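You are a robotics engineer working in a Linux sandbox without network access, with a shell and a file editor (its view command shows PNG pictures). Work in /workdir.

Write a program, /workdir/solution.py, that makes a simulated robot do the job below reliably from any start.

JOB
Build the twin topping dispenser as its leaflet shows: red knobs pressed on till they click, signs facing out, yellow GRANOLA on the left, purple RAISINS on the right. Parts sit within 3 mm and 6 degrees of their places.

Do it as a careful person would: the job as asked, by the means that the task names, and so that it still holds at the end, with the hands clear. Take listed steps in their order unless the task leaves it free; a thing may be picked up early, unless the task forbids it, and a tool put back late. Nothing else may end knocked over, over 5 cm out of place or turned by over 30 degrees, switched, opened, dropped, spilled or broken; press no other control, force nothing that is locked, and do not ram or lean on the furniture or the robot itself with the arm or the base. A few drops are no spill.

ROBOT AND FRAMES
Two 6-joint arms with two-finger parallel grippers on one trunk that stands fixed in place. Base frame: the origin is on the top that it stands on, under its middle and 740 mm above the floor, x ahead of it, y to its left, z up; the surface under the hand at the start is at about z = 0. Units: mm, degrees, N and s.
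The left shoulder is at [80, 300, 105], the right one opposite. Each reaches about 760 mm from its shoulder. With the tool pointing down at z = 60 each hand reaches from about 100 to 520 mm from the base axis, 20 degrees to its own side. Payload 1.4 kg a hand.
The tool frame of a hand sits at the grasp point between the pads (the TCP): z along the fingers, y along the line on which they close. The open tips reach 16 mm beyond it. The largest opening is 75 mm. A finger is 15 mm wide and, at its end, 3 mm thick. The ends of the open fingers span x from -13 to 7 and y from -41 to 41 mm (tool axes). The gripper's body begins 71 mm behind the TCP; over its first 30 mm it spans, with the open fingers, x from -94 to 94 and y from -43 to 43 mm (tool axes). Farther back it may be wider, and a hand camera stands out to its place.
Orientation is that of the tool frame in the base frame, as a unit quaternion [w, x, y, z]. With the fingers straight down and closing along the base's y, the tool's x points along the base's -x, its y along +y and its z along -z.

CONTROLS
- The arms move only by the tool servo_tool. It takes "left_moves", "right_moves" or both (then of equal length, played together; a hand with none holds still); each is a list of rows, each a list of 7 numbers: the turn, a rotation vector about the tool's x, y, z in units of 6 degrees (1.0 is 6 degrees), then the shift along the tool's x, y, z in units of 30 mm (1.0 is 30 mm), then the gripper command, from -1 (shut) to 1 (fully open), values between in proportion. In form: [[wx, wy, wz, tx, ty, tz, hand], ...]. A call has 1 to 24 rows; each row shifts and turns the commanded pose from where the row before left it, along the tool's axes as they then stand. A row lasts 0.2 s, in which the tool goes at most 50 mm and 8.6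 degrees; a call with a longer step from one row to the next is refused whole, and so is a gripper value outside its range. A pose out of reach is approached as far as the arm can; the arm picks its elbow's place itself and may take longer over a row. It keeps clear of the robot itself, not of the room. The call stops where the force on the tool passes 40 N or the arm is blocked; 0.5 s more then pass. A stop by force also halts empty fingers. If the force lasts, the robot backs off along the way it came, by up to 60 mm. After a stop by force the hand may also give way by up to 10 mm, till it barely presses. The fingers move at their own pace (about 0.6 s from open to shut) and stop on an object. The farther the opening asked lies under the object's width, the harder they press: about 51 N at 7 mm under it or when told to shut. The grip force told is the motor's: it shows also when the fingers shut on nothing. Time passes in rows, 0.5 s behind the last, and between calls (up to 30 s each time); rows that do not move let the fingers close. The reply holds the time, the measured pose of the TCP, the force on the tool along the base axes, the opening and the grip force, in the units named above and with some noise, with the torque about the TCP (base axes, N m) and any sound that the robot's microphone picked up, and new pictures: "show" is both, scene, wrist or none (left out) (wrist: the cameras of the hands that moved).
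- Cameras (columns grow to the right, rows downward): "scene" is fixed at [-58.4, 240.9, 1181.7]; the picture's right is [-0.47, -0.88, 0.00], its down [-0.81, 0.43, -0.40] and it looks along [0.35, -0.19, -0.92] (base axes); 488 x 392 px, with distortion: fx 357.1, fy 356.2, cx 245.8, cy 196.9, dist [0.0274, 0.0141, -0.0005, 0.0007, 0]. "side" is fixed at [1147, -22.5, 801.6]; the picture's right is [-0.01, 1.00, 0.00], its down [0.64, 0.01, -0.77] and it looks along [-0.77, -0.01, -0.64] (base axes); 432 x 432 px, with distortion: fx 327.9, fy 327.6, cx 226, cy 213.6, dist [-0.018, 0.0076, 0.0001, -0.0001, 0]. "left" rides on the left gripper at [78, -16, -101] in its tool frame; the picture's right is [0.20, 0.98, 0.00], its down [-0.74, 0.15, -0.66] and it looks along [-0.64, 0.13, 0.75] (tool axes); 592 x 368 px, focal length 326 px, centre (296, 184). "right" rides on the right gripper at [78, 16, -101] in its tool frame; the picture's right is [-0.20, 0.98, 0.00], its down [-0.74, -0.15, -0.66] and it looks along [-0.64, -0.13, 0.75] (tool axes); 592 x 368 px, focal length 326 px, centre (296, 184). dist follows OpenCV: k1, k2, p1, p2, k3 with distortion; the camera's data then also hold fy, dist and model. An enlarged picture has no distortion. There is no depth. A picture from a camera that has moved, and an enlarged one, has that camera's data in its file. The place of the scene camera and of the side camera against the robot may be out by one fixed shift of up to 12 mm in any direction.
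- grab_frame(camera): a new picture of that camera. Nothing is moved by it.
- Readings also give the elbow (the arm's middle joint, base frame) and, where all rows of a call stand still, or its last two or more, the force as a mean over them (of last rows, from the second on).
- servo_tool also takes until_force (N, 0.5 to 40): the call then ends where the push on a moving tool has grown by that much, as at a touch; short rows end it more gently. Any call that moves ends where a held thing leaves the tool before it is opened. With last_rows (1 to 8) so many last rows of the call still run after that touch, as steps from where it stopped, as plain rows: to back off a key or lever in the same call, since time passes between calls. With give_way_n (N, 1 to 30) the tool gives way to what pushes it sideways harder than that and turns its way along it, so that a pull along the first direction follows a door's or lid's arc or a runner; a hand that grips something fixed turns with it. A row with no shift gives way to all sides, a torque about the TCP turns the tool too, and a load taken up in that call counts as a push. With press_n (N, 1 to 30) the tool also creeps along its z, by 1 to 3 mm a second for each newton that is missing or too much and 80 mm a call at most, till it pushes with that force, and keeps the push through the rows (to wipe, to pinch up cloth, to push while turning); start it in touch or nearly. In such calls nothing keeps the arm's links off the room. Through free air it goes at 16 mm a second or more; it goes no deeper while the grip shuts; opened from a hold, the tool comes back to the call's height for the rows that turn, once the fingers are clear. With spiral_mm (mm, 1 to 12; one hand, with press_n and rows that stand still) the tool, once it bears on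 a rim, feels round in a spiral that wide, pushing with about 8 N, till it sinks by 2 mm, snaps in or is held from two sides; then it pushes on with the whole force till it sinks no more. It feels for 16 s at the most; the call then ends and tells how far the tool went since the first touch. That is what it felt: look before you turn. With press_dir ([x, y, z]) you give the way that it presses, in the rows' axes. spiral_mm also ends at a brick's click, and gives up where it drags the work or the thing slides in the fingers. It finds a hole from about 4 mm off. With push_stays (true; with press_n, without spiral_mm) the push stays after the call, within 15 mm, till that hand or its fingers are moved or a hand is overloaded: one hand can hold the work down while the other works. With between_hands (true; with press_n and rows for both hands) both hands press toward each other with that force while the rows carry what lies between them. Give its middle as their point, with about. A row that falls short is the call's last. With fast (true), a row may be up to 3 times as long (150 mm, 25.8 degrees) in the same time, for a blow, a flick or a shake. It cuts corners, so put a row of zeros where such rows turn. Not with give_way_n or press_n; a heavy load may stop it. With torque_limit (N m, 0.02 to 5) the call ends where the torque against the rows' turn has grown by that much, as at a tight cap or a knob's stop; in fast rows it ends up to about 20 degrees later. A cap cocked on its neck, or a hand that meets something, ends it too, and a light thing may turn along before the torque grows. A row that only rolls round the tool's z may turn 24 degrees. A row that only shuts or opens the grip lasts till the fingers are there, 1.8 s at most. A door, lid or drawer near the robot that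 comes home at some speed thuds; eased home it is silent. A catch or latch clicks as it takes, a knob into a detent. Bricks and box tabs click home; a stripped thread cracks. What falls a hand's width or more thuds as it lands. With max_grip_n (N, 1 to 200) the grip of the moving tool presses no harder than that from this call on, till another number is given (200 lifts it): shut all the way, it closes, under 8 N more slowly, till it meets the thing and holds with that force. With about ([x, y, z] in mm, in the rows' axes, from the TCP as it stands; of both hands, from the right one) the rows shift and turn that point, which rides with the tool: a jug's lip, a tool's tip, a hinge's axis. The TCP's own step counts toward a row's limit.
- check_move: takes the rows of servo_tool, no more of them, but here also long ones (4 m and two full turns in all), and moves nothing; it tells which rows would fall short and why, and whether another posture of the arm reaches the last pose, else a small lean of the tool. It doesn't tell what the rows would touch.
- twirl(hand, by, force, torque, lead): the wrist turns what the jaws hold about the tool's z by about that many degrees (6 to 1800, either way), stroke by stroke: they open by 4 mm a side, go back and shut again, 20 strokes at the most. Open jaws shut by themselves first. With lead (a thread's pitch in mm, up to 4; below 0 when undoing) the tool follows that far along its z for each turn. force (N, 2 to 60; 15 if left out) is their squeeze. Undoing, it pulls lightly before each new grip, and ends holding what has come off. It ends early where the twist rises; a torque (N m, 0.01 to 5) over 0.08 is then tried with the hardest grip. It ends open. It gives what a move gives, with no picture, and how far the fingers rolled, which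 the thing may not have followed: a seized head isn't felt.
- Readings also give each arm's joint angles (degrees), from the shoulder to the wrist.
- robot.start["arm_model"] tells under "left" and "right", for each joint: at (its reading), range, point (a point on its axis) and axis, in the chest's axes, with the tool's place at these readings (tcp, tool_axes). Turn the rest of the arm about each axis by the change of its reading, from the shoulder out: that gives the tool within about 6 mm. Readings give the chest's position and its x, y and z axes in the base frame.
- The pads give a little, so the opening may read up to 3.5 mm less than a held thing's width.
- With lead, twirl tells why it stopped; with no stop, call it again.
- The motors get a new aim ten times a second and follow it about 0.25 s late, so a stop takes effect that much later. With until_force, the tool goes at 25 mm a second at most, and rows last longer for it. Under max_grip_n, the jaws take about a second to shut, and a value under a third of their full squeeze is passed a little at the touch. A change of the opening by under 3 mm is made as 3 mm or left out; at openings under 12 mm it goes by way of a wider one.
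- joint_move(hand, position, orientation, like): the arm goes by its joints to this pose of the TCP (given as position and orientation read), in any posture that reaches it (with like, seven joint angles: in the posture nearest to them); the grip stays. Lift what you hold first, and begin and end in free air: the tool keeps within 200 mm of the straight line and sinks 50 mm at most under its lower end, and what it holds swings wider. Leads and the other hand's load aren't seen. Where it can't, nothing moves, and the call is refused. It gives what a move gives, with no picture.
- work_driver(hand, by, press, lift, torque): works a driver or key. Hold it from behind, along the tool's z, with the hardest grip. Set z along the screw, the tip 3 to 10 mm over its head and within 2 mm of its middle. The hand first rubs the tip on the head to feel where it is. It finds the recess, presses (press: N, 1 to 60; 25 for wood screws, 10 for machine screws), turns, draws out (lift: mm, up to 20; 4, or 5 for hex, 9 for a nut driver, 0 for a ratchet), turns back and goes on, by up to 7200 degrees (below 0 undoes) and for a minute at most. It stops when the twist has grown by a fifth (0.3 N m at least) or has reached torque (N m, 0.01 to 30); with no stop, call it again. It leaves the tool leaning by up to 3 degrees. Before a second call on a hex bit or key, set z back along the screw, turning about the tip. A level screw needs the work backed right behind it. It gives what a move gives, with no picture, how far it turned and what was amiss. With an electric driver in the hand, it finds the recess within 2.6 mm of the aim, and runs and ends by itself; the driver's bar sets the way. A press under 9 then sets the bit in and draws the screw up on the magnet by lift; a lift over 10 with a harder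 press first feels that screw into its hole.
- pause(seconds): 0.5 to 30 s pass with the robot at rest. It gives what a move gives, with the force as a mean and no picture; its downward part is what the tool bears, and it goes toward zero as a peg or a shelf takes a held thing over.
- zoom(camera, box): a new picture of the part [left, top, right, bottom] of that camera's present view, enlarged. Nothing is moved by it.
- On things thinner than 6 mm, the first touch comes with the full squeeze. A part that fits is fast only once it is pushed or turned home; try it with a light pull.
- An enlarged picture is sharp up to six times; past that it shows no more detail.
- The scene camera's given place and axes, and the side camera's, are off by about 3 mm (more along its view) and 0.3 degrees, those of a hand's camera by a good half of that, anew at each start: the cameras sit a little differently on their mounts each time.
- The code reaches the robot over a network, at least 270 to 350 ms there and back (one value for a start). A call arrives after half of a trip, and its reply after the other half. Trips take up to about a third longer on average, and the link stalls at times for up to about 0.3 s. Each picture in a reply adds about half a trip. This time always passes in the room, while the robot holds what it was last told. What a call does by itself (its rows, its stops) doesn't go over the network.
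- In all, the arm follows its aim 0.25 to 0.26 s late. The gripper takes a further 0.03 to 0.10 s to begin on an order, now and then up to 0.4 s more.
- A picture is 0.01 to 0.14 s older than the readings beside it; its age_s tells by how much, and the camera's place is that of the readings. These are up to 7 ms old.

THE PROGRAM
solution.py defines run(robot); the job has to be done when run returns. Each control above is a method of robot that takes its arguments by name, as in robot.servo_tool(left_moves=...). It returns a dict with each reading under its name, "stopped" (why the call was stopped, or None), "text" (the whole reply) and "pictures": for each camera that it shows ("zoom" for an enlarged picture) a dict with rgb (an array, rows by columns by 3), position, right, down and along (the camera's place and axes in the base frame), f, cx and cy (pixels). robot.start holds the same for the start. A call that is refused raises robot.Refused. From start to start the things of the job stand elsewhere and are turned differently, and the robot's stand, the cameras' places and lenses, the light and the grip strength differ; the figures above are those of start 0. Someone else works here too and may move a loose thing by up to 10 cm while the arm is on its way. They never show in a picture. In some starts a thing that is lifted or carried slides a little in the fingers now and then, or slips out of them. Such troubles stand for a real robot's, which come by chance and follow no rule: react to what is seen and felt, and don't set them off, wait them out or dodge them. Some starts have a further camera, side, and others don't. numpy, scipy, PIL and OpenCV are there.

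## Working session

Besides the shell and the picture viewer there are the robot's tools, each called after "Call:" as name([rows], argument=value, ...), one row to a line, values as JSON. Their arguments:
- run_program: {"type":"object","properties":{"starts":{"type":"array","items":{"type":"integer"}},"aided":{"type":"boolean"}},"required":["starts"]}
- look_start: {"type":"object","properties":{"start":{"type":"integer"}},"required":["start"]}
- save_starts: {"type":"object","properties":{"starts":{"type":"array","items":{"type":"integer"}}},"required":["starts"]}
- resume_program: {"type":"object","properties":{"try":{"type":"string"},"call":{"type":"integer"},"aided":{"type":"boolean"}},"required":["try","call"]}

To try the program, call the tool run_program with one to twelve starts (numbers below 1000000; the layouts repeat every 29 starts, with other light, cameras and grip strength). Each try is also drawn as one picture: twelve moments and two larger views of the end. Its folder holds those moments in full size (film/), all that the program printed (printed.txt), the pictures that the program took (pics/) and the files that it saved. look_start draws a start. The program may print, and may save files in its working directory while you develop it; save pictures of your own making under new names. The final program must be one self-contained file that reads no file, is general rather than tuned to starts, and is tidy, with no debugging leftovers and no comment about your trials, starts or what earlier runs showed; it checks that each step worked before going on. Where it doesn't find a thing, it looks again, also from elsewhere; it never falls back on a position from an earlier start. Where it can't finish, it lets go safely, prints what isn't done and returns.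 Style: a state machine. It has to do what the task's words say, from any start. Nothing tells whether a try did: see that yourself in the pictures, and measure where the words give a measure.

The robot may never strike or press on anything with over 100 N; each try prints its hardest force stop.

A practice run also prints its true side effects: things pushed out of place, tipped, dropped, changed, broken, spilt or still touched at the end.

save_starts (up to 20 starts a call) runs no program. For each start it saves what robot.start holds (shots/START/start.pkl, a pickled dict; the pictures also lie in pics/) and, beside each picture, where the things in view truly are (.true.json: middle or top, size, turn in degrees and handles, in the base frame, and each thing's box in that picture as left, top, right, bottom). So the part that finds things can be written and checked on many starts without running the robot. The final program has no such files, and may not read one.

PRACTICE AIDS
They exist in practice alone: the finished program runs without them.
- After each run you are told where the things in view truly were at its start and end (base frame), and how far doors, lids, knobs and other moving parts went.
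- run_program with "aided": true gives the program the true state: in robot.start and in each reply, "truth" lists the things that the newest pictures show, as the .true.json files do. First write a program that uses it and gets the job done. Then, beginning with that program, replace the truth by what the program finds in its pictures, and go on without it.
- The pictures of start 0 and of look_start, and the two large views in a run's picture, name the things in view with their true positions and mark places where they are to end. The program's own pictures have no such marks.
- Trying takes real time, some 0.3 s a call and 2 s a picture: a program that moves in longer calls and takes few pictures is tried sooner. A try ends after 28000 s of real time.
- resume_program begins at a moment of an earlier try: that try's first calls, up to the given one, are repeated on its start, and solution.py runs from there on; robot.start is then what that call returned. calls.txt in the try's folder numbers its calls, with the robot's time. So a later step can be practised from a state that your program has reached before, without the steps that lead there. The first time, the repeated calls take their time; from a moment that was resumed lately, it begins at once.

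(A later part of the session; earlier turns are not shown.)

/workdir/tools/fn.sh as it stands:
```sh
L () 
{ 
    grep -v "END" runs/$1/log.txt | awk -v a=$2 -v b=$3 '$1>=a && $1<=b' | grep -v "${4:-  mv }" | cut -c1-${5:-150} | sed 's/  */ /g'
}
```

Call:
run_program(starts=[88,32,34,35,37,43,44,51], aided=true)

```text
start 88: the program ran to its end; ended at 2053 s after 1417 calls; force stops 1, the hardest at 40 N; side effects: none; picture: runs/036_start88/film.png
truly, at the start (base frame, mm): dispenser stand middle [290.0, -342.0, 54.0], turned 178.0 degrees; catch pan middle [396.0, 42.0, 11.0], turned -78.0 degrees; black chute middle [167.0, -149.0, 19.0], turned 1.0 degrees; wheel housing middle [284.0, -206.0, 20.0], turned 156.0 degrees; paddle wheel middle [490.0, -213.0, 21.0], turned -94.0 degrees; clear hopper middle [546.0, 39.0, 53.0], turned -177.0 degrees; granola sign middle [470.0, -332.0, 22.0], turned -90.0 degrees; hopper cover middle [484.0, -110.0, 16.0], turned 82.0 degrees; catch pan middle [354.0, -677.0, 11.0], turned -21.0 degrees; black chute middle [67.0, -489.0, 19.0], turned -114.0 degrees; wheel housing middle [333.0, -533.0, 20.0], turned -49.0 degrees; paddle wheel middle [485.0, -416.0, 21.0], turned -85.0 degrees; clear hopper middle [603.0, -648.0, 53.0], turned 77.0 degrees; raisins sign middle [522.0, -332.0, 22.0], turned -90.0 degrees; hopper cover middle [485.0, -515.0, 16.0], turned -90.0 degrees; red knob middle [270.0, -78.0, 15.0], turned -60.0 degrees
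truly, at the end (base frame, mm): dispenser stand middle [290.0, -343.0, 54.0], turned 178.0 degrees; catch pan middle [226.0, -315.0, 21.0], turned 178.0 degrees; black chute middle [355.0, -345.0, 76.0], turned -32.0 degrees; wheel housing middle [224.0, -341.0, 115.0], turned 179.0 degrees; paddle wheel middle [225.0, -331.0, 127.0], turned 179.0 degrees; clear hopper middle [356.0, -342.0, 180.0], turned 179.0 degrees; granola sign middle [356.0, -295.0, 213.0], turned 179.0 degrees; hopper cover middle [225.0, -340.0, 241.0], turned 89.0 degrees; catch pan middle [357.0, -318.0, 21.0], turned 178.0 degrees; black chute middle [224.0, -341.0, 76.0], turned 5.0 degrees; wheel housing middle [356.0, -345.0, 115.0], turned -1.0 degrees; paddle wheel middle [357.0, -335.0, 127.0], turned 179.0 degrees; clear hopper middle [225.0, -337.0, 180.0], turned 179.0 degrees; raisins sign middle [226.0, -290.0, 213.0], turned 179.0 degrees; hopper cover middle [356.0, -346.0, 241.0], turned -91.0 degrees; red knob middle [357.0, -293.0, 127.0], turned 178.0 degrees
placed 16 cpu 247 calls 1417

start 32: the program ran to its end; ended at 2120 s after 1236 calls; force stops 0; side effects: none; picture: runs/036_start32/film.png
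truly, at the start (base frame, mm): dispenser stand middle [233.0, 67.0, 54.0], turned -177.0 degrees; catch pan middle [385.0, 440.0, 11.0], turned 174.0 degrees; black chute middle [185.0, 254.0, 19.0], turned 143.0 degrees; wheel housing middle [377.0, 317.0, 20.0], turned -92.0 degrees; paddle wheel middle [466.0, 188.0, 21.0], turned -81.0 degrees; clear hopper middle [555.0, 510.0, 53.0], turned -149.0 degrees; granola sign middle [437.0, 72.0, 22.0], turned -67.0 degrees; hopper cover middle [485.0, 295.0, 16.0], turned -90.0 degrees; catch pan middle [326.0, -196.0, 11.0], turned -105.0 degrees; black chute middle [277.0, -83.0, 19.0], turned 52.0 degrees; wheel housing middle [178.0, -160.0, 20.0], turned -173.0 degrees; paddle wheel middle [482.0, -14.0, 21.0], turned -85.0 degrees; clear hopper middle [455.0, -343.0, 53.0], turned -122.0 degrees; raisins sign middle [484.0, 93.0, 22.0], turned -67.0 degrees; hopper cover middle [485.0, -115.0, 16.0], turned -90.0 degrees; red knob middle [203.0, 373.0, 15.0], turned 22.0 degrees
truly, at the end (base frame, mm): dispenser stand middle [233.0, 67.0, 54.0], turned -177.0 degrees; catch pan middle [298.0, 98.0, 21.0], turned -177.0 degrees; black chute middle [166.0, 64.0, 76.0], turned 42.0 degrees; wheel housing middle [166.0, 63.0, 115.0], turned -177.0 degrees; paddle wheel middle [166.0, 73.0, 127.0], turned -177.0 degrees; clear hopper middle [298.0, 74.0, 180.0], turned -176.0 degrees; granola sign middle [294.0, 120.0, 213.0], turned -176.0 degrees; hopper cover middle [166.0, 62.0, 241.0], turned -177.0 degrees; catch pan middle [166.0, 90.0, 21.0], turned -177.0 degrees; black chute middle [299.0, 70.0, 76.0], turned 101.0 degrees; wheel housing middle [299.0, 71.0, 115.0], turned -176.0 degrees; paddle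 wheel middle [299.0, 81.0, 127.0], turned -176.0 degrees; clear hopper middle [166.0, 67.0, 180.0], turned -177.0 degrees; raisins sign middle [162.0, 113.0, 213.0], turned -176.0 degrees; hopper cover middle [298.0, 70.0, 241.0], turned -86.0 degrees; red knob middle [296.0, 124.0, 127.0], turned 4.0 degrees
placed 16 cpu 434 calls 1236

start 34: the program ran to its end; ended at 1391 s after 924 calls; force stops 0; side effects: none; picture: runs/036_start34/film.png
truly, at the start (base frame, mm): dispenser stand middle [302.0, -46.0, 54.0], turned -89.0 degrees; catch pan middle [231.0, 361.0, 11.0], turned -84.0 degrees; black chute middle [34.0, 157.0, 19.0], turned -93.0 degrees; wheel housing middle [243.0, 142.0, 20.0], turned 11.0 degrees; paddle wheel middle [458.0, 101.0, 21.0], turned -106.0 degrees; clear hopper middle [559.0, 331.0, 53.0], turned 17.0 degrees; granola sign middle [447.0, 7.0, 22.0], turned -105.0 degrees; hopper cover middle [390.0, 213.0, 16.0], turned -23.0 degrees; catch pan middle [189.0, -403.0, 11.0], turned 99.0 degrees; black chute middle [481.0, -242.0, 19.0], turned 91.0 degrees; wheel housing middle [218.0, -238.0, 20.0], turned -110.0 degrees; paddle wheel middle [480.0, -172.0, 21.0], turned -89.0 degrees; clear hopper middle [435.0, -366.0, 53.0], turned 78.0 degrees; raisins sign middle [497.0, -7.0, 22.0], turned -105.0 degrees; hopper cover middle [620.0, -419.0, 16.0], turned 64.0 degrees; red knob middle [93.0, -5.0, 15.0], turned -3.0 degrees
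truly, at the end (base frame, mm): dispenser stand middle [302.0, -47.0, 54.0], turned -89.0 degrees; catch pan middle [277.0, -113.0, 21.0], turned -89.0 degrees; black chute middle [303.0, -111.0, 76.0], turned 164.0 degrees; wheel housing middle [300.0, 20.0, 115.0], turned 91.0 degrees; paddle wheel middle [289.0, 21.0, 127.0], turned -89.0 degrees; clear hopper middle [300.0, -112.0, 180.0], turned -89.0 degrees; granola sign middle [250.0, 19.0, 213.0], turned -87.0 degrees; hopper cover middle [300.0, 20.0, 241.0], turned -89.0 degrees; catch pan middle [274.0, 20.0, 21.0], turned -89.0 degrees; black chute middle [301.0, 19.0, 76.0], turned 152.0 degrees; wheel housing middle [303.0, -112.0, 115.0], turned -89.0 degrees; paddle wheel middle [292.0, -111.0, 127.0], turned -89.0 degrees; clear hopper middle [296.0, 20.0, 180.0], turned -89.0 degrees; raisins sign middle [253.0, -115.0, 213.0], turned -88.0 degrees; hopper cover middle [303.0, -111.0, 241.0], turned 91.0 degrees; red knob middle [249.0, -112.0, 127.0], turned 91.0 degrees
placed 16 cpu 153 calls 924

start 35: the program ran to its end; ended at 1562 s after 945 calls; force stops 0; side effects: none; picture: runs/036_start35/film.png
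truly, at the start (base frame, mm): dispenser stand middle [327.0, -163.0, 54.0], turned -80.0 degrees; catch pan middle [363.0, 225.0, 11.0], turned 91.0 degrees; black chute middle [265.0, 91.0, 19.0], turned 5.0 degrees; wheel housing middle [170.0, 207.0, 20.0], turned 67.0 degrees; paddle wheel middle [379.0, 71.0, 21.0], turned -127.0 degrees; clear hopper middle [525.0, 263.0, 53.0], turned 82.0 degrees; granola sign middle [467.0, -124.0, 22.0], turned -91.0 degrees; hopper cover middle [492.0, 92.0, 16.0], turned -88.0 degrees; catch pan middle [289.0, -399.0, 11.0], turned 22.0 degrees; black chute middle [179.0, -140.0, 19.0], turned -93.0 degrees; wheel housing middle [106.0, -436.0, 20.0], turned 34.0 degrees; paddle wheel middle [493.0, -215.0, 21.0], turned -94.0 degrees; clear hopper middle [522.0, -556.0, 53.0], turned -101.0 degrees; raisins sign middle [519.0, -124.0, 22.0], turned -91.0 degrees; hopper cover middle [481.0, -420.0, 16.0], turned -157.0 degrees; red knob middle [142.0, -54.0, 15.0], turned -71.0 degrees
truly, at the end (base frame, mm): dispenser stand middle [327.0, -163.0, 54.0], turned -80.0 degrees; catch pan middle [289.0, -103.0, 21.0], turned -80.0 degrees; black chute middle [339.0, -227.0, 76.0], turned -46.0 degrees; wheel housing middle [315.0, -98.0, 115.0], turned 100.0 degrees; paddle wheel middle [306.0, -100.0, 127.0], turned -80.0 degrees; clear hopper middle [312.0, -99.0, 180.0], turned -80.0 degrees; granola sign middle [266.0, -106.0, 213.0], turned -80.0 degrees; hopper cover middle [339.0, -228.0, 241.0], turned -79.0 degrees; catch pan middle [312.0, -234.0, 21.0], turned -81.0 degrees; black chute middle [314.0, -99.0, 76.0], turned -98.0 degrees; wheel housing middle [339.0, -228.0, 115.0], turned -79.0 degrees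; paddle wheel middle [330.0, -229.0, 127.0], turned -80.0 degrees; clear hopper middle [335.0, -228.0, 180.0], turned -79.0 degrees; raisins sign middle [288.0, -236.0, 213.0], turned -79.0 degrees; hopper cover middle [315.0, -98.0, 241.0], turned -80.0 degrees; red knob middle [288.0, -237.0, 127.0], turned -79.0 degrees
placed 16 cpu 192 calls 945

start 37: the program ran to its end; ended at 1484 s after 991 calls; force stops 0; side effects: none; picture: runs/036_start37/film.png
truly, at the start (base frame, mm): dispenser stand middle [344.0, -24.0, 54.0], turned -89.0 degrees; catch pan middle [321.0, 359.0, 11.0], turned 33.0 degrees; black chute middle [201.0, 227.0, 19.0], turned -178.0 degrees; wheel housing middle [334.0, 197.0, 20.0], turned 138.0 degrees; paddle wheel middle [488.0, 110.0, 21.0], turned -83.0 degrees; clear hopper middle [632.0, 378.0, 53.0], turned -164.0 degrees; granola sign middle [459.0, -10.0, 22.0], turned -90.0 degrees; hopper cover middle [476.0, 224.0, 16.0], turned -96.0 degrees; catch pan middle [356.0, -294.0, 11.0], turned -140.0 degrees; black chute middle [188.0, 66.0, 19.0], turned 97.0 degrees; wheel housing middle [547.0, -242.0, 20.0], turned -158.0 degrees; paddle wheel middle [491.0, -139.0, 21.0], turned -92.0 degrees; clear hopper middle [557.0, -445.0, 53.0], turned 13.0 degrees; raisins sign middle [511.0, -10.0, 22.0], turned -90.0 degrees; hopper cover middle [161.0, -160.0, 16.0], turned -141.0 degrees; red knob middle [96.0, 111.0, 15.0], turned 62.0 degrees
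truly, at the end (base frame, mm): dispenser stand middle [344.0, -24.0, 54.0], turned -89.0 degrees; catch pan middle [319.0, -91.0, 21.0], turned -89.0 degrees; black chute middle [341.0, 42.0, 76.0], turned 109.0 degrees; wheel housing middle [345.0, -90.0, 115.0], turned 91.0 degrees; paddle wheel middle [330.0, 40.0, 127.0], turned -89.0 degrees; clear hopper middle [339.0, 41.0, 180.0], turned -89.0 degrees; granola sign middle [292.0, 41.0, 213.0], turned -89.0 degrees; hopper cover middle [345.0, -90.0, 241.0], turned -179.0 degrees; catch pan middle [316.0, 40.0, 21.0], turned -89.0 degrees; black chute middle [344.0, -89.0, 76.0], turned 71.0 degrees; wheel housing middle [342.0, 41.0, 115.0], turned -89.0 degrees; paddle wheel middle [334.0, -91.0, 127.0], turned -89.0 degrees; clear hopper middle [341.0, -90.0, 180.0], turned -89.0 degrees; raisins sign middle [294.0, -91.0, 213.0], turned -88.0 degrees; hopper cover middle [342.0, 41.0, 242.0], turned -89.0 degrees; red knob middle [288.0, 40.0, 126.0], turned 90.0 degrees
placed 16 cpu 173 calls 991

start 43: the program ran to its end; ended at 2248 s after 1398 calls; force stops 0; side effects: none; picture: runs/036_start43/film.png
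truly, at the start (base frame, mm): dispenser stand middle [327.0, 225.0, 54.0], turned 93.0 degrees; catch pan middle [346.0, 552.0, 11.0], turned 132.0 degrees; black chute middle [171.0, 151.0, 19.0], turned 25.0 degrees; wheel housing middle [92.0, 443.0, 20.0], turned 143.0 degrees; paddle wheel middle [479.0, 279.0, 21.0], turned -86.0 degrees; clear hopper middle [536.0, 532.0, 53.0], turned 144.0 degrees; granola sign middle [458.0, 191.0, 22.0], turned -111.0 degrees; hopper cover middle [483.0, 389.0, 16.0], turned -97.0 degrees; catch pan middle [317.0, -262.0, 11.0], turned -2.0 degrees; black chute middle [102.0, 55.0, 19.0], turned 4.0 degrees; wheel housing middle [200.0, -94.0, 20.0], turned -5.0 degrees; paddle wheel middle [480.0, 49.0, 21.0], turned -73.0 degrees; clear hopper middle [491.0, -225.0, 53.0], turned 2.0 degrees; raisins sign middle [506.0, 173.0, 22.0], turned -111.0 degrees; hopper cover middle [483.0, -68.0, 16.0], turned -113.0 degrees; red knob middle [194.0, 387.0, 15.0], turned -4.0 degrees
truly, at the end (base frame, mm): dispenser stand middle [327.0, 225.0, 54.0], turned 93.0 degrees; catch pan middle [350.0, 292.0, 21.0], turned 93.0 degrees; black chute middle [331.0, 158.0, 76.0], turned 44.0 degrees; wheel housing middle [331.0, 158.0, 115.0], turned 93.0 degrees; paddle wheel middle [334.0, 292.0, 127.0], turned 93.0 degrees; clear hopper middle [537.0, 531.0, 53.0], turned 144.0 degrees; granola sign middle [458.0, 191.0, 22.0], turned -111.0 degrees; hopper cover middle [483.0, 389.0, 16.0], turned -97.0 degrees; catch pan middle [358.0, 161.0, 21.0], turned 93.0 degrees; black chute middle [323.0, 292.0, 76.0], turned 79.0 degrees; wheel housing middle [324.0, 291.0, 115.0], turned 93.0 degrees; paddle wheel middle [553.0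, 659.0, 21.0], turned 13.0 degrees; clear hopper middle [491.0, -225.0, 53.0], turned 2.0 degrees; raisins sign middle [506.0, 173.0, 22.0], turned -111.0 degrees; hopper cover middle [483.0, -68.0, 16.0], turned -113.0 degrees; red knob middle [194.0, 387.0, 15.0], turned -4.0 degrees
placed 7 cpu 357 calls 1398

start 44: the program ran to its end; ended at 1401 s after 876 calls; force stops 0; side effects: none; picture: runs/036_start44/film.png
truly, at the start (base frame, mm): dispenser stand middle [256.0, 62.0, 54.0], turned -148.0 degrees; catch pan middle [276.0, 461.0, 11.0], turned -85.0 degrees; black chute middle [199.0, 274.0, 19.0], turned 132.0 degrees; wheel housing middle [343.0, 250.0, 20.0], turned 15.0 degrees; paddle wheel middle [496.0, 198.0, 21.0], turned -88.0 degrees; clear hopper middle [633.0, 462.0, 53.0], turned -33.0 degrees; granola sign middle [468.0, 97.0, 22.0], turned -96.0 degrees; hopper cover middle [461.0, 339.0, 16.0], turned -78.0 degrees; catch pan middle [316.0, -331.0, 11.0], turned -178.0 degrees; black chute middle [129.0, -186.0, 19.0], turned 131.0 degrees; wheel housing middle [324.0, -118.0, 20.0], turned -180.0 degrees; paddle wheel middle [489.0, -24.0, 21.0], turned -96.0 degrees; clear hopper middle [477.0, -297.0, 53.0], turned 134.0 degrees; raisins sign middle [520.0, 92.0, 22.0], turned -96.0 degrees; hopper cover middle [485.0, -115.0, 16.0], turned -90.0 degrees; red knob middle [204.0, 374.0, 15.0], turned 160.0 degrees
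truly, at the end (base frame, mm): dispenser stand middle [256.0, 62.0, 54.0], turned -148.0 degrees; catch pan middle [186.0, 51.0, 21.0], turned -148.0 degrees; black chute middle [311.0, 97.0, 76.0], turned 44.0 degrees; wheel housing middle [312.0, 97.0, 115.0], turned 32.0 degrees; paddle wheel middle [196.0, 35.0, 127.0], turned -148.0 degrees; clear hopper middle [199.0, 30.0, 180.0], turned -148.0 degrees; granola sign middle [284.0, 138.0, 213.0], turned -147.0 degrees; hopper cover middle [201.0, 27.0, 241.0], turned -148.0 degrees; catch pan middle [298.0, 120.0, 21.0], turned -148.0 degrees; black chute middle [201.0, 27.0, 76.0], turned -150.0 degrees; wheel housing middle [201.0, 27.0, 115.0], turned -148.0 degrees; paddle wheel middle [307.0, 106.0, 127.0], turned -148.0 degrees; clear hopper middle [310.0, 99.0, 180.0], turned -148.0 degrees; raisins sign middle [174.0, 69.0, 213.0], turned -146.0 degrees; hopper cover middle [312.0, 96.0, 241.0], turned -148.0 degrees; red knob middle [285.0, 142.0, 127.0], turned -148.0 degrees
placed 16 cpu 118 calls 876

start 51: the program ran to its end; ended at 1963 s after 1246 calls; force stops 0; side effects: none; picture: runs/036_start51/film.png
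truly, at the start (base frame, mm): dispenser stand middle [287.0, 48.0, 54.0], turned 89.0 degrees; catch pan middle [314.0, 369.0, 11.0], turned 178.0 degrees; black chute middle [154.0, -38.0, 19.0], turned -17.0 degrees; wheel housing middle [238.0, 245.0, 20.0], turned 83.0 degrees; paddle wheel middle [501.0, 96.0, 21.0], turned -89.0 degrees; clear hopper middle [593.0, 294.0, 53.0], turned -172.0 degrees; granola sign middle [405.0, -17.0, 22.0], turned -97.0 degrees; hopper cover middle [461.0, 224.0, 16.0], turned 107.0 degrees; catch pan middle [327.0, -431.0, 11.0], turned -35.0 degrees; black chute middle [271.0, -173.0, 19.0], turned 42.0 degrees; wheel housing middle [376.0, -227.0, 20.0], turned -53.0 degrees; paddle wheel middle [501.0, -114.0, 21.0], turned -87.0 degrees; clear hopper middle [632.0, -334.0, 53.0], turned -82.0 degrees; raisins sign middle [457.0, -24.0, 22.0], turned -97.0 degrees; hopper cover middle [486.0, -206.0, 16.0], turned -88.0 degrees; red knob middle [147.0, 169.0, 15.0], turned -101.0 degrees
truly, at the end (base frame, mm): dispenser stand middle [287.0, 48.0, 54.0], turned 89.0 degrees; catch pan middle [315.0, 113.0, 21.0], turned 89.0 degrees; black chute middle [288.0, 114.0, 76.0], turned 56.0 degrees; wheel housing middle [288.0, 114.0, 115.0], turned 88.0 degrees; paddle wheel middle [298.0, 114.0, 127.0], turned 89.0 degrees; clear hopper middle [290.0, -18.0, 180.0], turned 88.0 degrees; granola sign middle [336.0, -20.0, 213.0], turned 88.0 degrees; hopper cover middle [285.0, -17.0, 241.0], turned -2.0 degrees; catch pan middle [312.0, -18.0, 21.0], turned 88.0 degrees; black chute middle [284.0, -18.0, 76.0], turned -1.0 degrees; wheel housing middle [286.0, -18.0, 115.0], turned -92.0 degrees; paddle wheel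 middle [297.0, -18.0, 127.0], turned 88.0 degrees; clear hopper middle [291.0, 114.0, 180.0], turned 88.0 degrees; raisins sign middle [338.0, 112.0, 213.0], turned 88.0 degrees; hopper cover middle [287.0, 115.0, 241.0], turned -2.0 degrees; red knob middle [340.0, -19.0, 127.0], turned -90.0 degrees
placed 16 cpu 288 calls 1246
```

```bash
cd /workdir && ls runs/036_start43 | grep -v "^look\|^job\|^chart" ; for d in runs/036_start*; do echo "== $d"; grep "PRINT\|PHANTOM\|FORGET\|HEARD\|STOP\|CRASH\|TIMEUP\|FOLLOW" $d/log.txt | grep -v "PRINT [a-z]* [01]: \[" | cut -c1-130 | sed 's/  */ /g' | head -40; done
```

```text
calls.txt
film
film.png
log.txt
moves.pkl
pano.pkl
pics
printed.txt
solution.py
== runs/036_start32
 133.0 c57 PRINT approach: the pan isn't where it was
 133.0 c57 FORGET pan [ 318.1 -185.7 10.7]
 220.7 c89 PRINT grasp: the move stopped: out of reach
1330.7 c737 HEARD heard: snap
1508.5 c835 HEARD heard: snap
== runs/036_start34
 30.2 c14 PRINT TURNED leaflet [ 676.0 -169.9 129.1] [ 0.0 -13.4 -9.2]
 78.3 c30 PRINT TURNED leaflet [668.3 -60.1 129.3] [ 0.0 -11.4 -62.1]
 337.6 c186 PRINT approach: the move stopped: out of reach
 404.5 c235 PRINT grasp: the move stopped: out of reach
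 798.4 c523 HEARD heard: snap
 887.9 c587 HEARD heard: snap
== runs/036_start35
 285.6 c139 PRINT confirm: the wheel isn't where it was
 285.6 c139 FORGET wheel [388.6 85.4 20.3]
 804.5 c474 HEARD heard: snap
 964.8 c572 HEARD heard: snap
1119.7 c654 FOLLOW 0.24>0.24 [0.0 0.0]
== runs/036_start37
 9.3 c8 ADD hopper [ 532.5 -438.6 53.0] 0.91 PHANTOM?
 33.7 c13 PRINT TURNED hopper [ 531.1 -431.7 53.1] [ 0.0 -7.2 -7.6 -7.1]
 585.9 c372 FOLLOW 0.28>0.28 [0.0 0.0]
 737.9 c503 HEARD heard: snap
 843.0 c579 HEARD heard: snap
 878.2 c595 PRINT TURNED hopper [ 535.6 -442.4 53.1] [ 0.0 -22.4 -11.9 -30.2]
== runs/036_start43
 9.0 c8 ADD housing [674.9 79.6 20.0] 0.77 PHANTOM?
 9.0 c8 ADD hopper [584.7 209.3 53.0] 0.65 PHANTOM?
 32.5 c13 PRINT TURNED hopper [590.1 203.1 53.0] [ 0.0 -6.7 -7.5 -6.2]
 109.0 c39 PRINT confirm: the leaflet isn't where it was
 109.0 c39 FORGET leaflet [633.6 626.2 129.1]
 146.5 c58 PRINT confirm: the housing isn't where it was
 146.5 c58 FORGET housing [671.9 76.8 20.0]
 158.8 c66 ADD housing [481.0 744.7 20.0] 0.73 PHANTOM?
 188.8 c77 PRINT confirm: the leaflet isn't where it was
 188.8 c77 FORGET leaflet [133.9 653.2 129.1]
 226.3 c92 PRINT confirm: the housing isn't where it was
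 226.3 c92 FORGET housing [460.6 740.8 20.0]
 261.1 c109 ADD housing [ 257.7 -665.2 20.0] 0.89 PHANTOM?
 271.0 c114 PRINT confirm: the leaflet isn't where it was
 271.0 c114 FORGET leaflet [635.4 626.3 129.1]
 291.1 c125 PRINT confirm: the housing isn't where it was
 291.1 c125 FORGET housing [ 228.8 -674.6 29.0]
 300.1 c132 ADD housing [603.4 17.2 29.0] 0.84 PHANTOM?
 311.4 c136 PRINT confirm: the leaflet isn't where it was
 311.4 c136 FORGET leaflet [408.0 689.8 129.1]
 334.1 c149 PRINT confirm: the housing isn't where it was
 334.1 c149 FORGET housing [592.3 28.5 29.0]
 391.6 c172 PRINT confirm: the leaflet isn't where it was
 391.6 c172 FORGET leaflet [633.7 516.5 129.1]
 427.8 c189 PRINT confirm: the leaflet isn't where it was
 427.8 c189 FORGET leaflet [ 35.8 637.3 129.1]
 460.5 c204 PRINT confirm: the leaflet isn't where it was
 460.5 c204 FORGET leaflet [531.6 566.6 129.1]
 483.2 c217 PRINT TURNED leaflet [635.9 519.4 129.0] [ 0.0 -6.2 -18.0]
1284.2 c731 PRINT withdraw: the wheel doesn't go in
1663.2 c992 PRINT withdraw: the wheel doesn't go in
1837.2 c1142 PRINT withdraw: the wheel doesn't go in
2022.5 c1306 PRINT withdraw: the wheel doesn't go in
2047.2 c1318 STOP stopped in row 7 (left hand): the held thing left the tool; the commanded pose is now the measured one
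2047.2 c1318 HEARD heard: thud
2047.2 c1318 PRINT lay_aside: the move stopped: stopped in row 7 (left hand): the held thing left the tool; the commanded pose is 
2047.2 c1318 FORGET wheel [394.6 489.2 356.5]
2056.8 c1328 ADD wheel [ 523.8 -391.6 20.5] 0.75 PHANTOM?
2070.2 c1332 PRINT confirm: the wheel isn't where it was
2070.2 c1332 FORGET wheel [ 550.3 -383.1 38.3]
== runs/036_start44
 732.2 c467 HEARD heard: snap
 835.2 c531 HEARD heard: snap
1253.8 c791 PRINT line_up: the right arm doesn't reach
== runs/036_start51
 34.3 c16 PRINT TURNED leaflet [670.8 3.0 129.1] [ 0.0 -8.0 -11.0]
 127.4 c53 PRINT TURNED pan [ 319.5 -430.6 10.6] [ 0.0 -11.1]
 324.1 c217 PRINT withdraw: the pan doesn't go in
1074.0 c692 HEARD heard: snap
1240.0 c797 HEARD heard: snap
1921.0 c1223 PRINT the pan may not sit well, and no hand gets at it
== runs/036_start88
 30.7 c14 PRINT TURNED hopper [ 602.8 -626.1 53.1] [ 0.0 -5.7 -6.8 -5.4]
 695.2 c493 PRINT line_up: the knob doesn't come into line
 815.9 c583 STOP stopped in row 4 (left hand): the force on the tool passed its limit at 40 N (the readings are from after the sto
 819.5 c585 PRINT press: the move stopped: out of reach
 838.7 c592 PRINT survey: the left arm is held back
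 842.6 c594 PRINT back_off: the left arm is held back
 847.6 c596 PRINT back_off: the left arm is held back
 850.3 c598 PRINT back_off: the move stopped: out of reach
 879.0 c615 FORGET knob [301.0 -1.4 18.8]
1148.1 c797 PRINT withdraw: the knob doesn't go in
1242.7 c868 HEARD heard: snap
1389.2 c956 HEARD heard: snap
1506.5 c1026 PRINT TURNED hopper [ 610.8 -628.4 53.1] [ 0.0 -29.7 -46.4 -45.8]
```

```bash
cd /workdir && . tools/fn.sh; grep "PRINT [a-z]* [01]: \[" runs/036_start43/log.txt | sed 's/  */ /g'; L 036_start43 1080 1290 "  mv \|look" 170 | head -70; tail -22 runs/036_start43/log.txt | grep -v " mv " | cut -c1-150
```

```text
 611.6 c289 PRINT pan 1: [-0.2 0.4 0.1 -0.8 0.3 -0.5] TRUE [-0.3 0.1 0.5] yaw 0 tilt 0
 726.9 c366 PRINT pan 0: [-0.0 0.1 -0.1 -0.2 0.5 -0.1] TRUE [ 0.5 -1. 0.5] yaw 0 tilt 0
 783.3 c408 PRINT chute 1: [ 0.1 0.0 -0.0 0.9 0.3 -0.3] TRUE [ 1.1 0.5 -0.4] yaw -14 tilt 0
 827.8 c447 PRINT chute 0: [ 0.0 -0.0 0.0 -0.7 0.8 -0.4] TRUE [-1.1 0.5 -0.4] yaw 41 tilt 0
 884.9 c482 PRINT housing 1: [ 0.2 -0.2 0.0 0.1 0.7 -0.2] TRUE [ 0.1 0.5 -0.4] yaw 0 tilt 0
1060.6 c553 PRINT housing 0: [-0.2 0.0 -0.4 0.1 0.1 -0.2] TRUE [-0.1 0.5 -0.4] yaw 0 tilt 180
1409.3 c794 PRINT wheel 1: [-0.0 0.0 0.2 0.7 -0.6 -0.4] TRUE [ 0.5 0. -0.6] yaw 0 tilt 90
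1096.0 c561 == grasp wheel left st 0 cost 6.3 w 44 [ 0.0 0.0 44.0] [0.0 0.0 3.0] cpu 190
1105.5 c567 == carry wheel left st 0 cost 6.3 w 44 [ 0.0 0.0 44.0] [0.0 0.0 3.0] cpu 190
1125.6 c575 == line_up wheel left st 0 cost 4.3 w 44 [ 0.0 0.0 44.0] [0.0 0.0 3.0] cpu 191
1126.7 c579 miss [ 0.0 0.0 44.0] 1.43 [ 0.3 -0.0 0.4 2.2 -0.6 0.7] Terr [0.2 0.7 0.1] tilt 91/180 yaw 0/-0
1126.7 c579 == line_up wheel left st 0 cost 4.3 w 44 [ 0.0 0.0 44.0] [0.0 0.0 3.0] cpu 192
1132.1 c584 miss [ 0.0 0.0 19.5] 0.53 [-0.2 0.0 -0.0 -0.0 0.7 -0.7] Terr [ 0.6 0.7 -0.1] tilt 90/180 yaw 1/-0
1132.1 c584 == insert wheel left st 0 cost 4.3 w 44 [ 0.0 0.0 44.0] [0.0 0.0 3.0] cpu 193
1137.3 c589 == withdraw wheel left st 0 cost 4.3 w 44 [ 0.0 0.0 44.0] [0.0 0.0 3.0] cpu 194
1141.3 c590 == line_up wheel left st 0 cost 4.3 w 44 [ 0.0 0.0 44.0] [0.0 0.0 3.0] cpu 194
1144.6 c596 miss [ 0.0 0.0 19.5] 0.85 [-0.3 -0.0 0.0 -0.1 -1.1 0.3] Terr [ 0.4 0.5 -0. ] tilt 90/180 yaw 1/-0
1150.4 c602 miss [ 0.0 0.0 19.5] 0.70 [ 0.1 0.0 -0.0 1.2 0.4 -1.6] Terr [ 1.2 -0.1 -0.1] tilt 91/180 yaw 2/-0
1156.3 c608 miss [ 0.0 0.0 19.5] 0.63 [ 0.3 0.0 0.3 0.1 0.7 -1.5] Terr [ 0.4 0.7 -0.1] tilt 91/180 yaw 1/-0
1156.3 c608 == insert wheel left st 0 cost 4.3 w 44 [ 0.0 0.0 44.0] [0.0 0.0 3.0] cpu 196
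1161.5 c613 == withdraw wheel left st 0 cost 4.3 w 44 [ 0.0 0.0 44.0] [0.0 0.0 3.0] cpu 197
1165.4 c614 == line_up wheel left st 0 cost 4.3 w 44 [ 0.0 0.0 44.0] [0.0 0.0 3.0] cpu 197
1168.6 c620 miss [ 1.1 0.6 19.5] 0.28 [-0.2 -0.0 0.1 0.3 -0.2 -1.0] Terr [ 1. -0.2 0.2] tilt 90/180 yaw 1/-1
1168.6 c620 == insert wheel left st 0 cost 4.3 w 44 [ 0.0 0.0 44.0] [0.0 0.0 3.0] cpu 198
1173.9 c625 == withdraw wheel left st 0 cost 4.3 w 44 [ 0.0 0.0 44.0] [0.0 0.0 3.0] cpu 199
1177.8 c626 == line_up wheel left st 0 cost 4.3 w 44 [ 0.0 0.0 44.0] [0.0 0.0 3.0] cpu 199
1181.0 c632 miss [-1.1 -0.6 19.5] 0.24 [-0.1 -0.0 -0.0 0.4 -0.2 0.0] Terr [0. 0.3 0.2] tilt 90/180 yaw 1/-1
1181.0 c632 == insert wheel left st 0 cost 4.3 w 44 [ 0.0 0.0 44.0] [0.0 0.0 3.0] cpu 200
1186.2 c637 == withdraw wheel left st 0 cost 4.3 w 44 [ 0.0 0.0 44.0] [0.0 0.0 3.0] cpu 201
1190.0 c638 == line_up wheel left st 0 cost 4.3 w 44 [ 0.0 0.0 44.0] [0.0 0.0 3.0] cpu 201
1193.3 c644 miss [-1.1 1.1 19.5] 0.47 [-0.1 -0.0 0.2 0.5 -0.6 -1.6] Terr [ 0. -0.1 -0.2] tilt 90/180 yaw 2/-0
1193.3 c644 == insert wheel left st 0 cost 4.3 w 44 [ 0.0 0.0 44.0] [0.0 0.0 3.0] cpu 201
1198.5 c649 == withdraw wheel left st 0 cost 4.3 w 44 [ 0.0 0.0 44.0] [0.0 0.0 3.0] cpu 202
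1202.3 c650 == line_up wheel left st 0 cost 4.3 w 44 [ 0.0 0.0 44.0] [0.0 0.0 3.0] cpu 202
1205.6 c656 miss [ 1.1 -1.1 19.5] 0.41 [ 0.0 0.0 0.1 0.5 -0.5 -1.2] Terr [ 0.6 -0.1 0.5] tilt 90/180 yaw 2/-0
1205.6 c656 == insert wheel left st 0 cost 4.3 w 44 [ 0.0 0.0 44.0] [0.0 0.0 3.0] cpu 203
1210.9 c661 == withdraw wheel left st 0 cost 4.3 w 44 [ 0.0 0.0 44.0] [0.0 0.0 3.0] cpu 204
1214.9 c662 == line_up wheel left st 0 cost 4.3 w 44 [ 0.0 0.0 44.0] [0.0 0.0 3.0] cpu 204
1218.2 c668 miss [ 2.0 0.0 19.5] 0.68 [ 0.0 0.0 -0.1 0.2 0.9 0.2] Terr [0.3 1.3 0.1] tilt 91/180 yaw 1/-0
1223.7 c674 miss [ 2.0 0.0 19.5] 0.37 [-0.2 -0.0 0.0 0.0 -0.5 -0.2] Terr [0.3 0.7 0.4] tilt 90/180 yaw 1/-1
1223.7 c674 == insert wheel left st 0 cost 4.3 w 44 [ 0.0 0.0 44.0] [0.0 0.0 3.0] cpu 206
1229.0 c679 == withdraw wheel left st 0 cost 4.3 w 44 [ 0.0 0.0 44.0] [0.0 0.0 3.0] cpu 207
1233.0 c680 == line_up wheel left st 0 cost 4.3 w 44 [ 0.0 0.0 44.0] [0.0 0.0 3.0] cpu 207
1234.1 c684 miss [-2.0 0.0 19.5] 0.44 [ 0.1 0.0 -0.3 0.6 -0.2 -0.9] Terr [0.8 0.7 0.2] tilt 91/180 yaw 1/-0
1234.1 c684 == insert wheel left st 0 cost 4.3 w 44 [ 0.0 0.0 44.0] [0.0 0.0 3.0] cpu 208
1239.3 c689 == withdraw wheel left st 0 cost 4.3 w 44 [ 0.0 0.0 44.0] [0.0 0.0 3.0] cpu 209
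1243.2 c690 == line_up wheel left st 0 cost 4.3 w 44 [ 0.0 0.0 44.0] [0.0 0.0 3.0] cpu 209
1246.5 c696 miss [ 0.0 2.0 19.5] 0.57 [-0.4 -0.0 0.0 1.0 -0.4 -0.7] Terr [ 0.5 0.8 -0.1] tilt 90/180 yaw 1/-0
1251.1 c701 miss [ 0.0 2.0 19.5] 0.63 [ 0.1 0.0 0.2 0.9 -0.1 0.4] Terr [ 0.6 0.4 -0.2] tilt 91/180 yaw 2/-0
1251.1 c701 == insert wheel left st 0 cost 4.3 w 44 [ 0.0 0.0 44.0] [0.0 0.0 3.0] cpu 211
1256.3 c706 == withdraw wheel left st 0 cost 4.3 w 44 [ 0.0 0.0 44.0] [0.0 0.0 3.0] cpu 211
1260.3 c707 == line_up wheel left st 0 cost 4.3 w 44 [ 0.0 0.0 44.0] [0.0 0.0 3.0] cpu 211
1263.5 c713 miss [ 0.0 -2.0 19.5] 0.69 [ 0.4 -0.0 -0.1 0.2 0.8 0.2] Terr [0.2 0.6 0.1] tilt 91/180 yaw 1/-0
1269.2 c719 miss [ 0.0 -2.0 19.5] 1.02 [-0.0 0.0 0.4 1.5 -0.5 1.2] Terr [-0.3 0.9 0.1] tilt 90/180 yaw 2/-0
1274.9 c725 miss [ 0.0 -2.0 19.5] 0.55 [-0.0 0.0 0.0 0.9 -0.3 -0.0] Terr [0.3 0.7 0.3] tilt 90/180 yaw 1/-0
1274.9 c725 == insert wheel left st 0 cost 4.3 w 44 [ 0.0 0.0 44.0] [0.0 0.0 3.0] cpu 214
1280.2 c730 == withdraw wheel left st 0 cost 4.3 w 44 [ 0.0 0.0 44.0] [0.0 0.0 3.0] cpu 215
1284.2 c731 PRINT withdraw: the wheel doesn't go in
1284.2 c731 == recover wheel left st 0 cost 4.3 w 44 [ 0.0 0.0 44.0] [0.0 0.0 3.0] cpu 215
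1288.2 c733 == survey cpu 215
2200.5 c1381 == survey cpu 353
2216.9 c1391 == choose cpu 355
2216.9 c1391 == search cpu 355
2227.4 c1393 == choose cpu 356
2227.4 c1393 == search cpu 356
2236.6 c1396 == choose cpu 357
2236.6 c1396 == search cpu 357
2236.6 c1396 PRINT not done: wheel and the steps that follow
2248.2 c1398 END pan 1 [-0.3  0.4  0.1] 0.9
2248.2 c1398 END pan 0 [-0.3 -1.5  0.8] 1.9
2248.2 c1398 END wheel 1 [ 0.1  0.2 -0.2] 0.1
2248.2 c1398 END housing 1 [-0.6 -0.0 -0.4] 0.8
2248.2 c1398 END chute 0 [-0.8 -0.0  0.1] 0.3
2248.2 c1398 END chute 1 [ 0.9  0.4 -0.1] 0.1
2248.2 c1398 END housing 0 [-0.8 -0.4  0.1] 0.2
2248.2 c1398 RSS 261 MB
```

```bash
cd /workdir && . tools/fn.sh; L 036_start43 0 500 "  mv \|look\|== choose\|proof" 120 | grep -i "hous\|leaf" | head -50; echo; L 036_start43 885 1062 "  mv " 140 | head -60
```

```text
 9.0 c8 ADD leaflet [631.9 624.8 129.1] 0.90 
 9.0 c8 ADD housing [202.2 -95.8 20.0] 1.32 
 9.0 c8 ADD housing [674.9 79.6 20.0] 0.77 PHANTOM?
 109.0 c39 RATE leaflet 0.06
 109.0 c39 PRINT confirm: the leaflet isn't where it was
 109.0 c39 FORGET leaflet [633.6 626.2 129.1]
 122.4 c48 ADD leaflet [132.2 648.8 129.1] 0.88 
 146.5 c58 PRINT confirm: the housing isn't where it was
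 146.5 c58 FORGET housing [671.9 76.8 20.0]
 158.8 c66 ADD housing [481.0 744.7 20.0] 0.73 PHANTOM?
 188.8 c77 PRINT confirm: the leaflet isn't where it was
 188.8 c77 FORGET leaflet [133.9 653.2 129.1]
 213.6 c88 ADD leaflet [636.1 626.7 129.1] 0.90 
 226.3 c91 RATE housing 0.11
 226.3 c91 RATE housing 0.08
 226.3 c91 RATE housing 0.07
 226.3 c91 RATE housing 0.06
 226.3 c91 RATE housing 0.11
 226.3 c92 RATE housing 0.12
 226.3 c92 PRINT confirm: the housing isn't where it was
 226.3 c92 FORGET housing [460.6 740.8 20.0]
 261.1 c109 ADD housing [ 257.7 -665.2 20.0] 0.89 PHANTOM?
 271.0 c114 RATE leaflet 0.15
 271.0 c114 PRINT confirm: the leaflet isn't where it was
 271.0 c114 FORGET leaflet [635.4 626.3 129.1]
 280.5 c122 ADD leaflet [373.7 679.9 129.1] 0.76 
 291.1 c124 RATE housing 0.05
 291.1 c124 RATE housing 0.17
 291.1 c124 RATE housing 0.17
 291.1 c124 RATE housing 0.13
 291.1 c124 RATE housing 0.18
 291.1 c124 RATE housing 0.17
 291.1 c124 RATE housing 0.10
 291.1 c124 RATE housing 0.09
 291.1 c124 RATE housing 0.09
 291.1 c124 RATE housing 0.10
 291.1 c124 RATE housing 0.09
 291.1 c125 RATE housing 0.18
 291.1 c125 PRINT confirm: the housing isn't where it was
 291.1 c125 FORGET housing [ 228.8 -674.6 29.0]
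 300.1 c132 ADD housing [603.4 17.2 29.0] 0.84 PHANTOM?
 311.4 c136 PRINT confirm: the leaflet isn't where it was
 311.4 c136 FORGET leaflet [408.0 689.8 129.1]
 319.0 c143 ADD leaflet [636.1 519.1 129.1] 0.73 
 334.1 c146 RATE housing 0.17
 334.1 c146 RATE housing 0.19
 334.1 c146 RATE housing 0.24
 334.1 c146 RATE housing 0.25
 334.1 c146 RATE housing 0.15
 334.1 c146 RATE housing 0.10

 954.5 c494 look89 le 0.0s d [ 0.0 0.0 0.0 -0.0 0.0 0.0] *0/0.00 
 954.5 c495 look90 le+ri 0.1s d [-0.0 0.0 0.1 -0.3 -0.4 0.0] *167/0.67 
 960.9 c498 look91 le 0.1s d [ 0.0 -0.0 0.0 -0.6 -0.3 -0.0] *192/0.67 kno 35/0.34
 960.9 c498 == grasp housing left st 0 relay cost 28.2 w 58 [ 0.0 0.0 20.0] [0.0 0.0 0.0] cpu 156
 970.0 c504 == carry housing left st 0 relay cost 28.2 w 59 [ 0.0 0.0 20.0] [0.0 0.0 0.0] cpu 156
 970.0 c505 look92 le 0.1s d [-0.0 -0.1 -0.2 -0.1 -0.4 -0.5] *215/0.64 
 970.0 c506 TEXT left hand would fall short: row 15, 16, 17, 18, 19, 20, 21, 22 (row 15: the arm would meet the robot's body; short by 4.0 m
 970.0 c506 == carry housing left st 0 relay cost 4.8 w 59 [ 0.0 0.0 20.0] [0.0 0.0 0.0] cpu 162
 970.0 c507 look93 le 0.1s d [ 0.0 -0.0 -0.0 -0.0 0.0 -0.0] *215/0.65 kno 35/0.33
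 992.5 c511 CHANGE [-12.5 -0.1 0.0 0.3 -5.5 -1.5]
 992.5 c511 look94 le 0.1s d [ 0.2 -0.1 0.0 0.0 -0.1 0.2] *215/0.32 
 992.5 c513 CHANGE [-8.0 -0.4 -0.6 0.1 -4.8 -1.0]
 992.5 c513 look95 le+ri+si 0.3s d [-0.8 0.1 0.1 -0.0 -0.3 0.3] *405/0.30 sta 198/0.57
 992.5 c513 CROSS housing [-0.0 0.5 -3.1]
 997.5 c514 == set_down housing left st 0 relay cost 4.8 w 59 [ 0.0 0.0 20.0] [0.0 0.0 0.0] cpu 170
 998.7 c516 look96 le 0.1s d [ 0.0 -0.0 -0.0 0.0 0.0 0.0] *218/0.68 
1004.8 c520 look97 le 0.1s d [-0.0 -0.5 -0.0 -0.7 0.0 -1.2] *204/0.63 
1004.8 c520 == choose cpu 170
1004.8 c521 TEXT right hand would fall short: row 11, 12, 13, 14, 15, 16, 17, 18, 19, 20, 21, 22, 23, 24 (row 11: the arm would meet the oth
1004.8 c522 TEXT right hand would fall short: row 15, 16, 17, 18, 19, 20, 21, 22, 23, 24 (row 15: the arm would meet the other arm; short by
1004.8 c522 == approach housing right st 0 cost 0.8 w 58 [ 0.0 0.0 32.0] [0.0 0.0 0.0] cpu 171
1026.1 c528 look98 ri 0.1s d [-0.0 0.0 0.0 -0.2 0.0 -0.2] *48/0.62 hop 124/0.13
1030.6 c531 look99 ri 0.1s d [-0.0 0.0 -0.0 -0.0 0.0 -0.1] *81/0.66 
1030.6 c531 == grasp housing right st 0 cost 0.8 w 58 [ 0.0 0.0 32.0] [0.0 0.0 0.0] cpu 171
1039.8 c537 == carry housing right st 0 cost 0.8 w 58 [ 0.0 0.0 32.0] [0.0 0.0 0.0] cpu 171
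1039.8 c538 look100 ri 0.1s d [-0.3 -0.1 -0.4 0.3 0.4 0.5] *84/0.66 
1045.0 c541 look101 ri 0.1s d [ 0.1 -0.1 0.0 0.1 0.1 0.0] *84/0.63 
1048.4 c542 == line_up housing right st 0 cost 0.4 w 58 [ 0.0 0.0 32.0] [0.0 0.0 0.0] cpu 172
1049.5 c544 look102 ri 0.1s d [ 0.1 0.1 0.0 0.0 -0.1 -0.0] *84/0.56 sta 83/0.52 hop 161/0.22 lea 46/0.14
1049.5 c544 miss [ 0.0 0.0 32.0] 0.26 [-0.2 0.3 0.1 0.4 -0.5 0.8] Terr [ 0.5 -0.9 -0.1] tilt 180/0 yaw 0/-0
1049.5 c544 == line_up housing right st 0 cost 0.4 w 58 [ 0.0 0.0 32.0] [0.0 0.0 0.0] cpu 172
1051.9 c546 look103 ri 0.1s d [-0.1 -0.1 -0.1 0.0 -0.0 -0.0] *84/0.58 sta 162/0.66 hop 49/0.31 lea 43/0.12
1051.9 c546 miss [ 0.0 0.0 16.0] 0.37 [-0.3 -0.3 0.2 0.6 -0.5 -0.6] Terr [ 0.4 -0.1 0.2] tilt 180/0 yaw 0/-0
1051.9 c546 == insert housing right st 0 cost 0.4 w 58 [ 0.0 0.0 32.0] [0.0 0.0 0.0] cpu 172
1056.9 c549 == release housing right st 0 cost 0.4 w 58 [ 0.0 0.0 32.0] [0.0 0.0 0.0] cpu 172
1060.6 c551 == inspect housing right st 0 cost 0.4 w 58 [ 0.0 0.0 32.0] [0.0 0.0 0.0] cpu 172
1060.6 c553 look104 ri+si 0.2s d [-0.2 0.0 -0.4 0.1 0.1 -0.2] *94/0.48 sta 343/0.56 hop 32/0.19 lea 38/0.13
1060.6 c553 proof hou 94/0.48
1060.6 c553 PRINT housing 0: [-0.2 0.0 -0.4 0.1 0.1 -0.2] TRUE [-0.1 0.5 -0.4] yaw 0 tilt 180
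1060.6 c553 == choose cpu 172
1060.6 c555 == approach wheel left st 0 cost 6.3 w 44 [ 0.0 0.0 44.0] [0.0 0.0 3.0] cpu 190
```

```bash
cd /workdir && cat src/c_models.py | sed -n 1,134p
```

```text
# ---------------------------------------------------------------- the things of the job
# In its own frame each stands as in the finished dispenser, with the front toward -y.

STATIONS = (-66.0, 66.0)
ALONG_Y = turn(X, 90)
BOTH_SIDES = (mirror(1), mirror(-1))


def corner_plates(shape, foot, tip, bevel, **how):
    """Eight bevelled plates that take the corners of a housing between them."""
    outline = [(30, foot), (32.5, foot), (32.5, tip), (32.2, tip), (30, bevel)]
    at = how.pop("at", np.eye(4))
    for quarter, side in itertools.product(turns(Z, 4), BOTH_SIDES):
        shape.piece(prism(outline, 1, (18.8, 32.5)), at @ quarter @ side, **how)


def stand_shape():
    s = Shape("dark")
    s.box((-130, 130), (-78, 78), (0, 9))
    s.box((-130, 130), (52, 60), (9, 77))
    s.box((-130, 130), (-36, 60), (77, 85))
    for x in STATIONS:
        at = shift(x, 0, 0)
        s.lathe([(24, 85), (23.15, 85), (23.15, 77)], at)
        s.box((-36, 36), (36, 50), (9, 17.3), at=at)
        for side in BOTH_SIDES:
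            s.piece(prism([(41.7, 50), (46.7, 50), (46.7, -62), (45.7, -62), (41.7, -50.5)], 2, (9, 15)), at @ side)
        corner_plates(s, 85, 108, 104.8, at=at)
    return s.finish()


def pan_shape():
    s, stretch = Shape("green"), (33.1, 47.6)
    s.box((-37.5, 37.5), (-52, 52), (0.1, 2.3), edges=False)
    s.ring([(4.9, 1), (6.4, 1), (6.9, 2.1), (6.9, 14.8), (6.3, 15.7), (5.4, 15.7), (4.9, 14.8)], 8, stretch)
    s.lathe([(0, 0), (5, 0), (6, 0.27), (6.73, 1), (7, 2), (7, 14.8), (6.84, 15.4), (6.4, 15.84), (5.8, 16), (5.2, 15.84),
             (4.76, 15.4), (4.6, 14.8), (4.6, 2.7), (0, 2.4)], None, 16, stretch)
    s.box((-13.6, 13.6), (-70.3, -54.4), (6, 21.5))
    return s.finish()


def chute_shape():
    s = Shape("dark")
    s.lathe([(18.5, 0), (21.7, 0), (21.7, 27.6), (28.5, 27.6), (28.5, 38), (25.2, 38), (18.5, 27.5), (18.5, 0)])
    s.ring([(19.3, 0), (21.6, 0), (21.6, 27.6), (19.3, 27.6)])
    s.ring([(19.3, 27.6), (28.4, 27.6), (28.4, 38), (26.2, 38)])
    return s.finish()


def housing_shape():
    s = Shape("white")
    for half in turns(Z, 2):
        s.box((26, 29), (-29, 29), (0, 40), at=half)
        s.box((-5.5, 5.5), (26, 29), (0, 27.2), at=half)
        for side in BOTH_SIDES:
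            s.piece(prism([(26, 0), (26, 40), (7.3, 40), (5.5, 36.8), (5.5, 0)], 1, (26, 29)), half @ side)
    return s.finish()


def wheel_shape():
    s = Shape("orange")
    s.lathe([(0, -31.5), (3.8, -31.5), (5, -30), (5, -24.6), (8.9, -24.6), (8.9, 24.6), (5, 24.6), (5, 51),
             (3.8, 52.5), (0, 52.5)], ALONG_Y)
    s.rod(8.9, (-24.6, 24.6), ALONG_Y)
    s.rod(5, (-30, 51), ALONG_Y, tinted=False)
    for sixth in turns(Y, 6):
        s.box((8.5, 22.9), (-22, 22), (-1, 1), at=sixth)
    return s.finish()


def knob_shape():
    s = Shape("red")
    s.lathe([(0, 0), (11.7, 0), (11.7, 16), (20.4, 16), (20.4, 27.3), (19, 29), (0, 29)])
    s.rod(11.7, (0, 16))
    s.rod(20.2, (16, 27.3))
    s.rod(18.8, (27.3, 29))
    return s.finish()


def hopper_shape():
    s = Shape("clear")
    funnel = np.array([(a - d, b * (a - d), z) for a, z in ((29, 27.7), (48, 49.5)) for d in (0, 2.5) for b in (-1, 1)])
    for quarter in turns(Z, 4):
        s.box((45.5, 48), (-48, 45.5), (49.5, 106), at=quarter, clear=True)
        s.piece(funnel, quarter, clear=True)
        s.box((26.5, 29), (-29, 26.5), (7.8, 27.7), at=quarter, clear=True, tinted=False)
        s.box((29, 32.5), (-32.5, 29), (11.7, 16.2), at=quarter, tinted=False)
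    corner_plates(s, 12, 0, 3, tinted=False)
    s.box((-30, 30), (-55.8, -48), (64.4, 67.4), tinted=False)
    for side in BOTH_SIDES:
        s.box((26.7, 30), (-54, -48), (67.4, 92.3), at=side, tinted=False)
        s.box((21.6, 30), (-55.8, -54), (67.4, 92.3), at=side, tinted=False)
    return s.finish()


def sign_shape(tint):
    s = Shape(tint)
    s.box((-25, 25), (-2, 2), (0, 36))
    return s.finish()


def cover_shape():
    s = Shape("dark")
    s.box((-48, 48), (-48, 48), (7, 10.2))
    s.box((-42.7, 42.7), (-42.7, 42.7), (0, 7))
    s.lathe([(12.7, 10.2), (11.7, 10.2), (11.7, 29), (10.4, 31), (0, 31)])
    s.rod(11.7, (10.2, 29))
    return s.finish()


def rack_shape():
    s = Shape("dark")
    s.box((-34.5, 34.5), (-42, 42), (0, 3.6))
    for y, side in itertools.product((-26, 26), (1, -1)):
        rail = [(2.5, 3.6), (6.7, 3.6), (6.7, 13.2), (3.8, 13.2), (2.5, 11.3)]
        s.piece(prism(rail, 0, (-28.8, 28.8)), shift(0, y, 0) @ mirror(1, side))
    return s.finish()


def leaflet_shape():
    s = Shape("white")
    s.box((-210, 210), (0, 2), (0, 297), at=turn(X, -30))
    s.piece(prism([(8, 0), (210, 0), (130, 205)], 0, (-140, 140)), edges=False, tinted=False)
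    return s.finish()


def finger_shape():
    """A finger, somewhat enlarged, as it hides things from the hand's camera."""
    s = Shape()
    tip = [(x, y, 17.5) for x in (-12, 9) for y in (-1.5, 6)]
    s.piece(np.array(tip + [(x, y, -60) for x in (-88, 12) for y in (-2, 32)], float))
    s.box((-100, 12), (-40, 32), (-72, -57))
    return s.finish()
```

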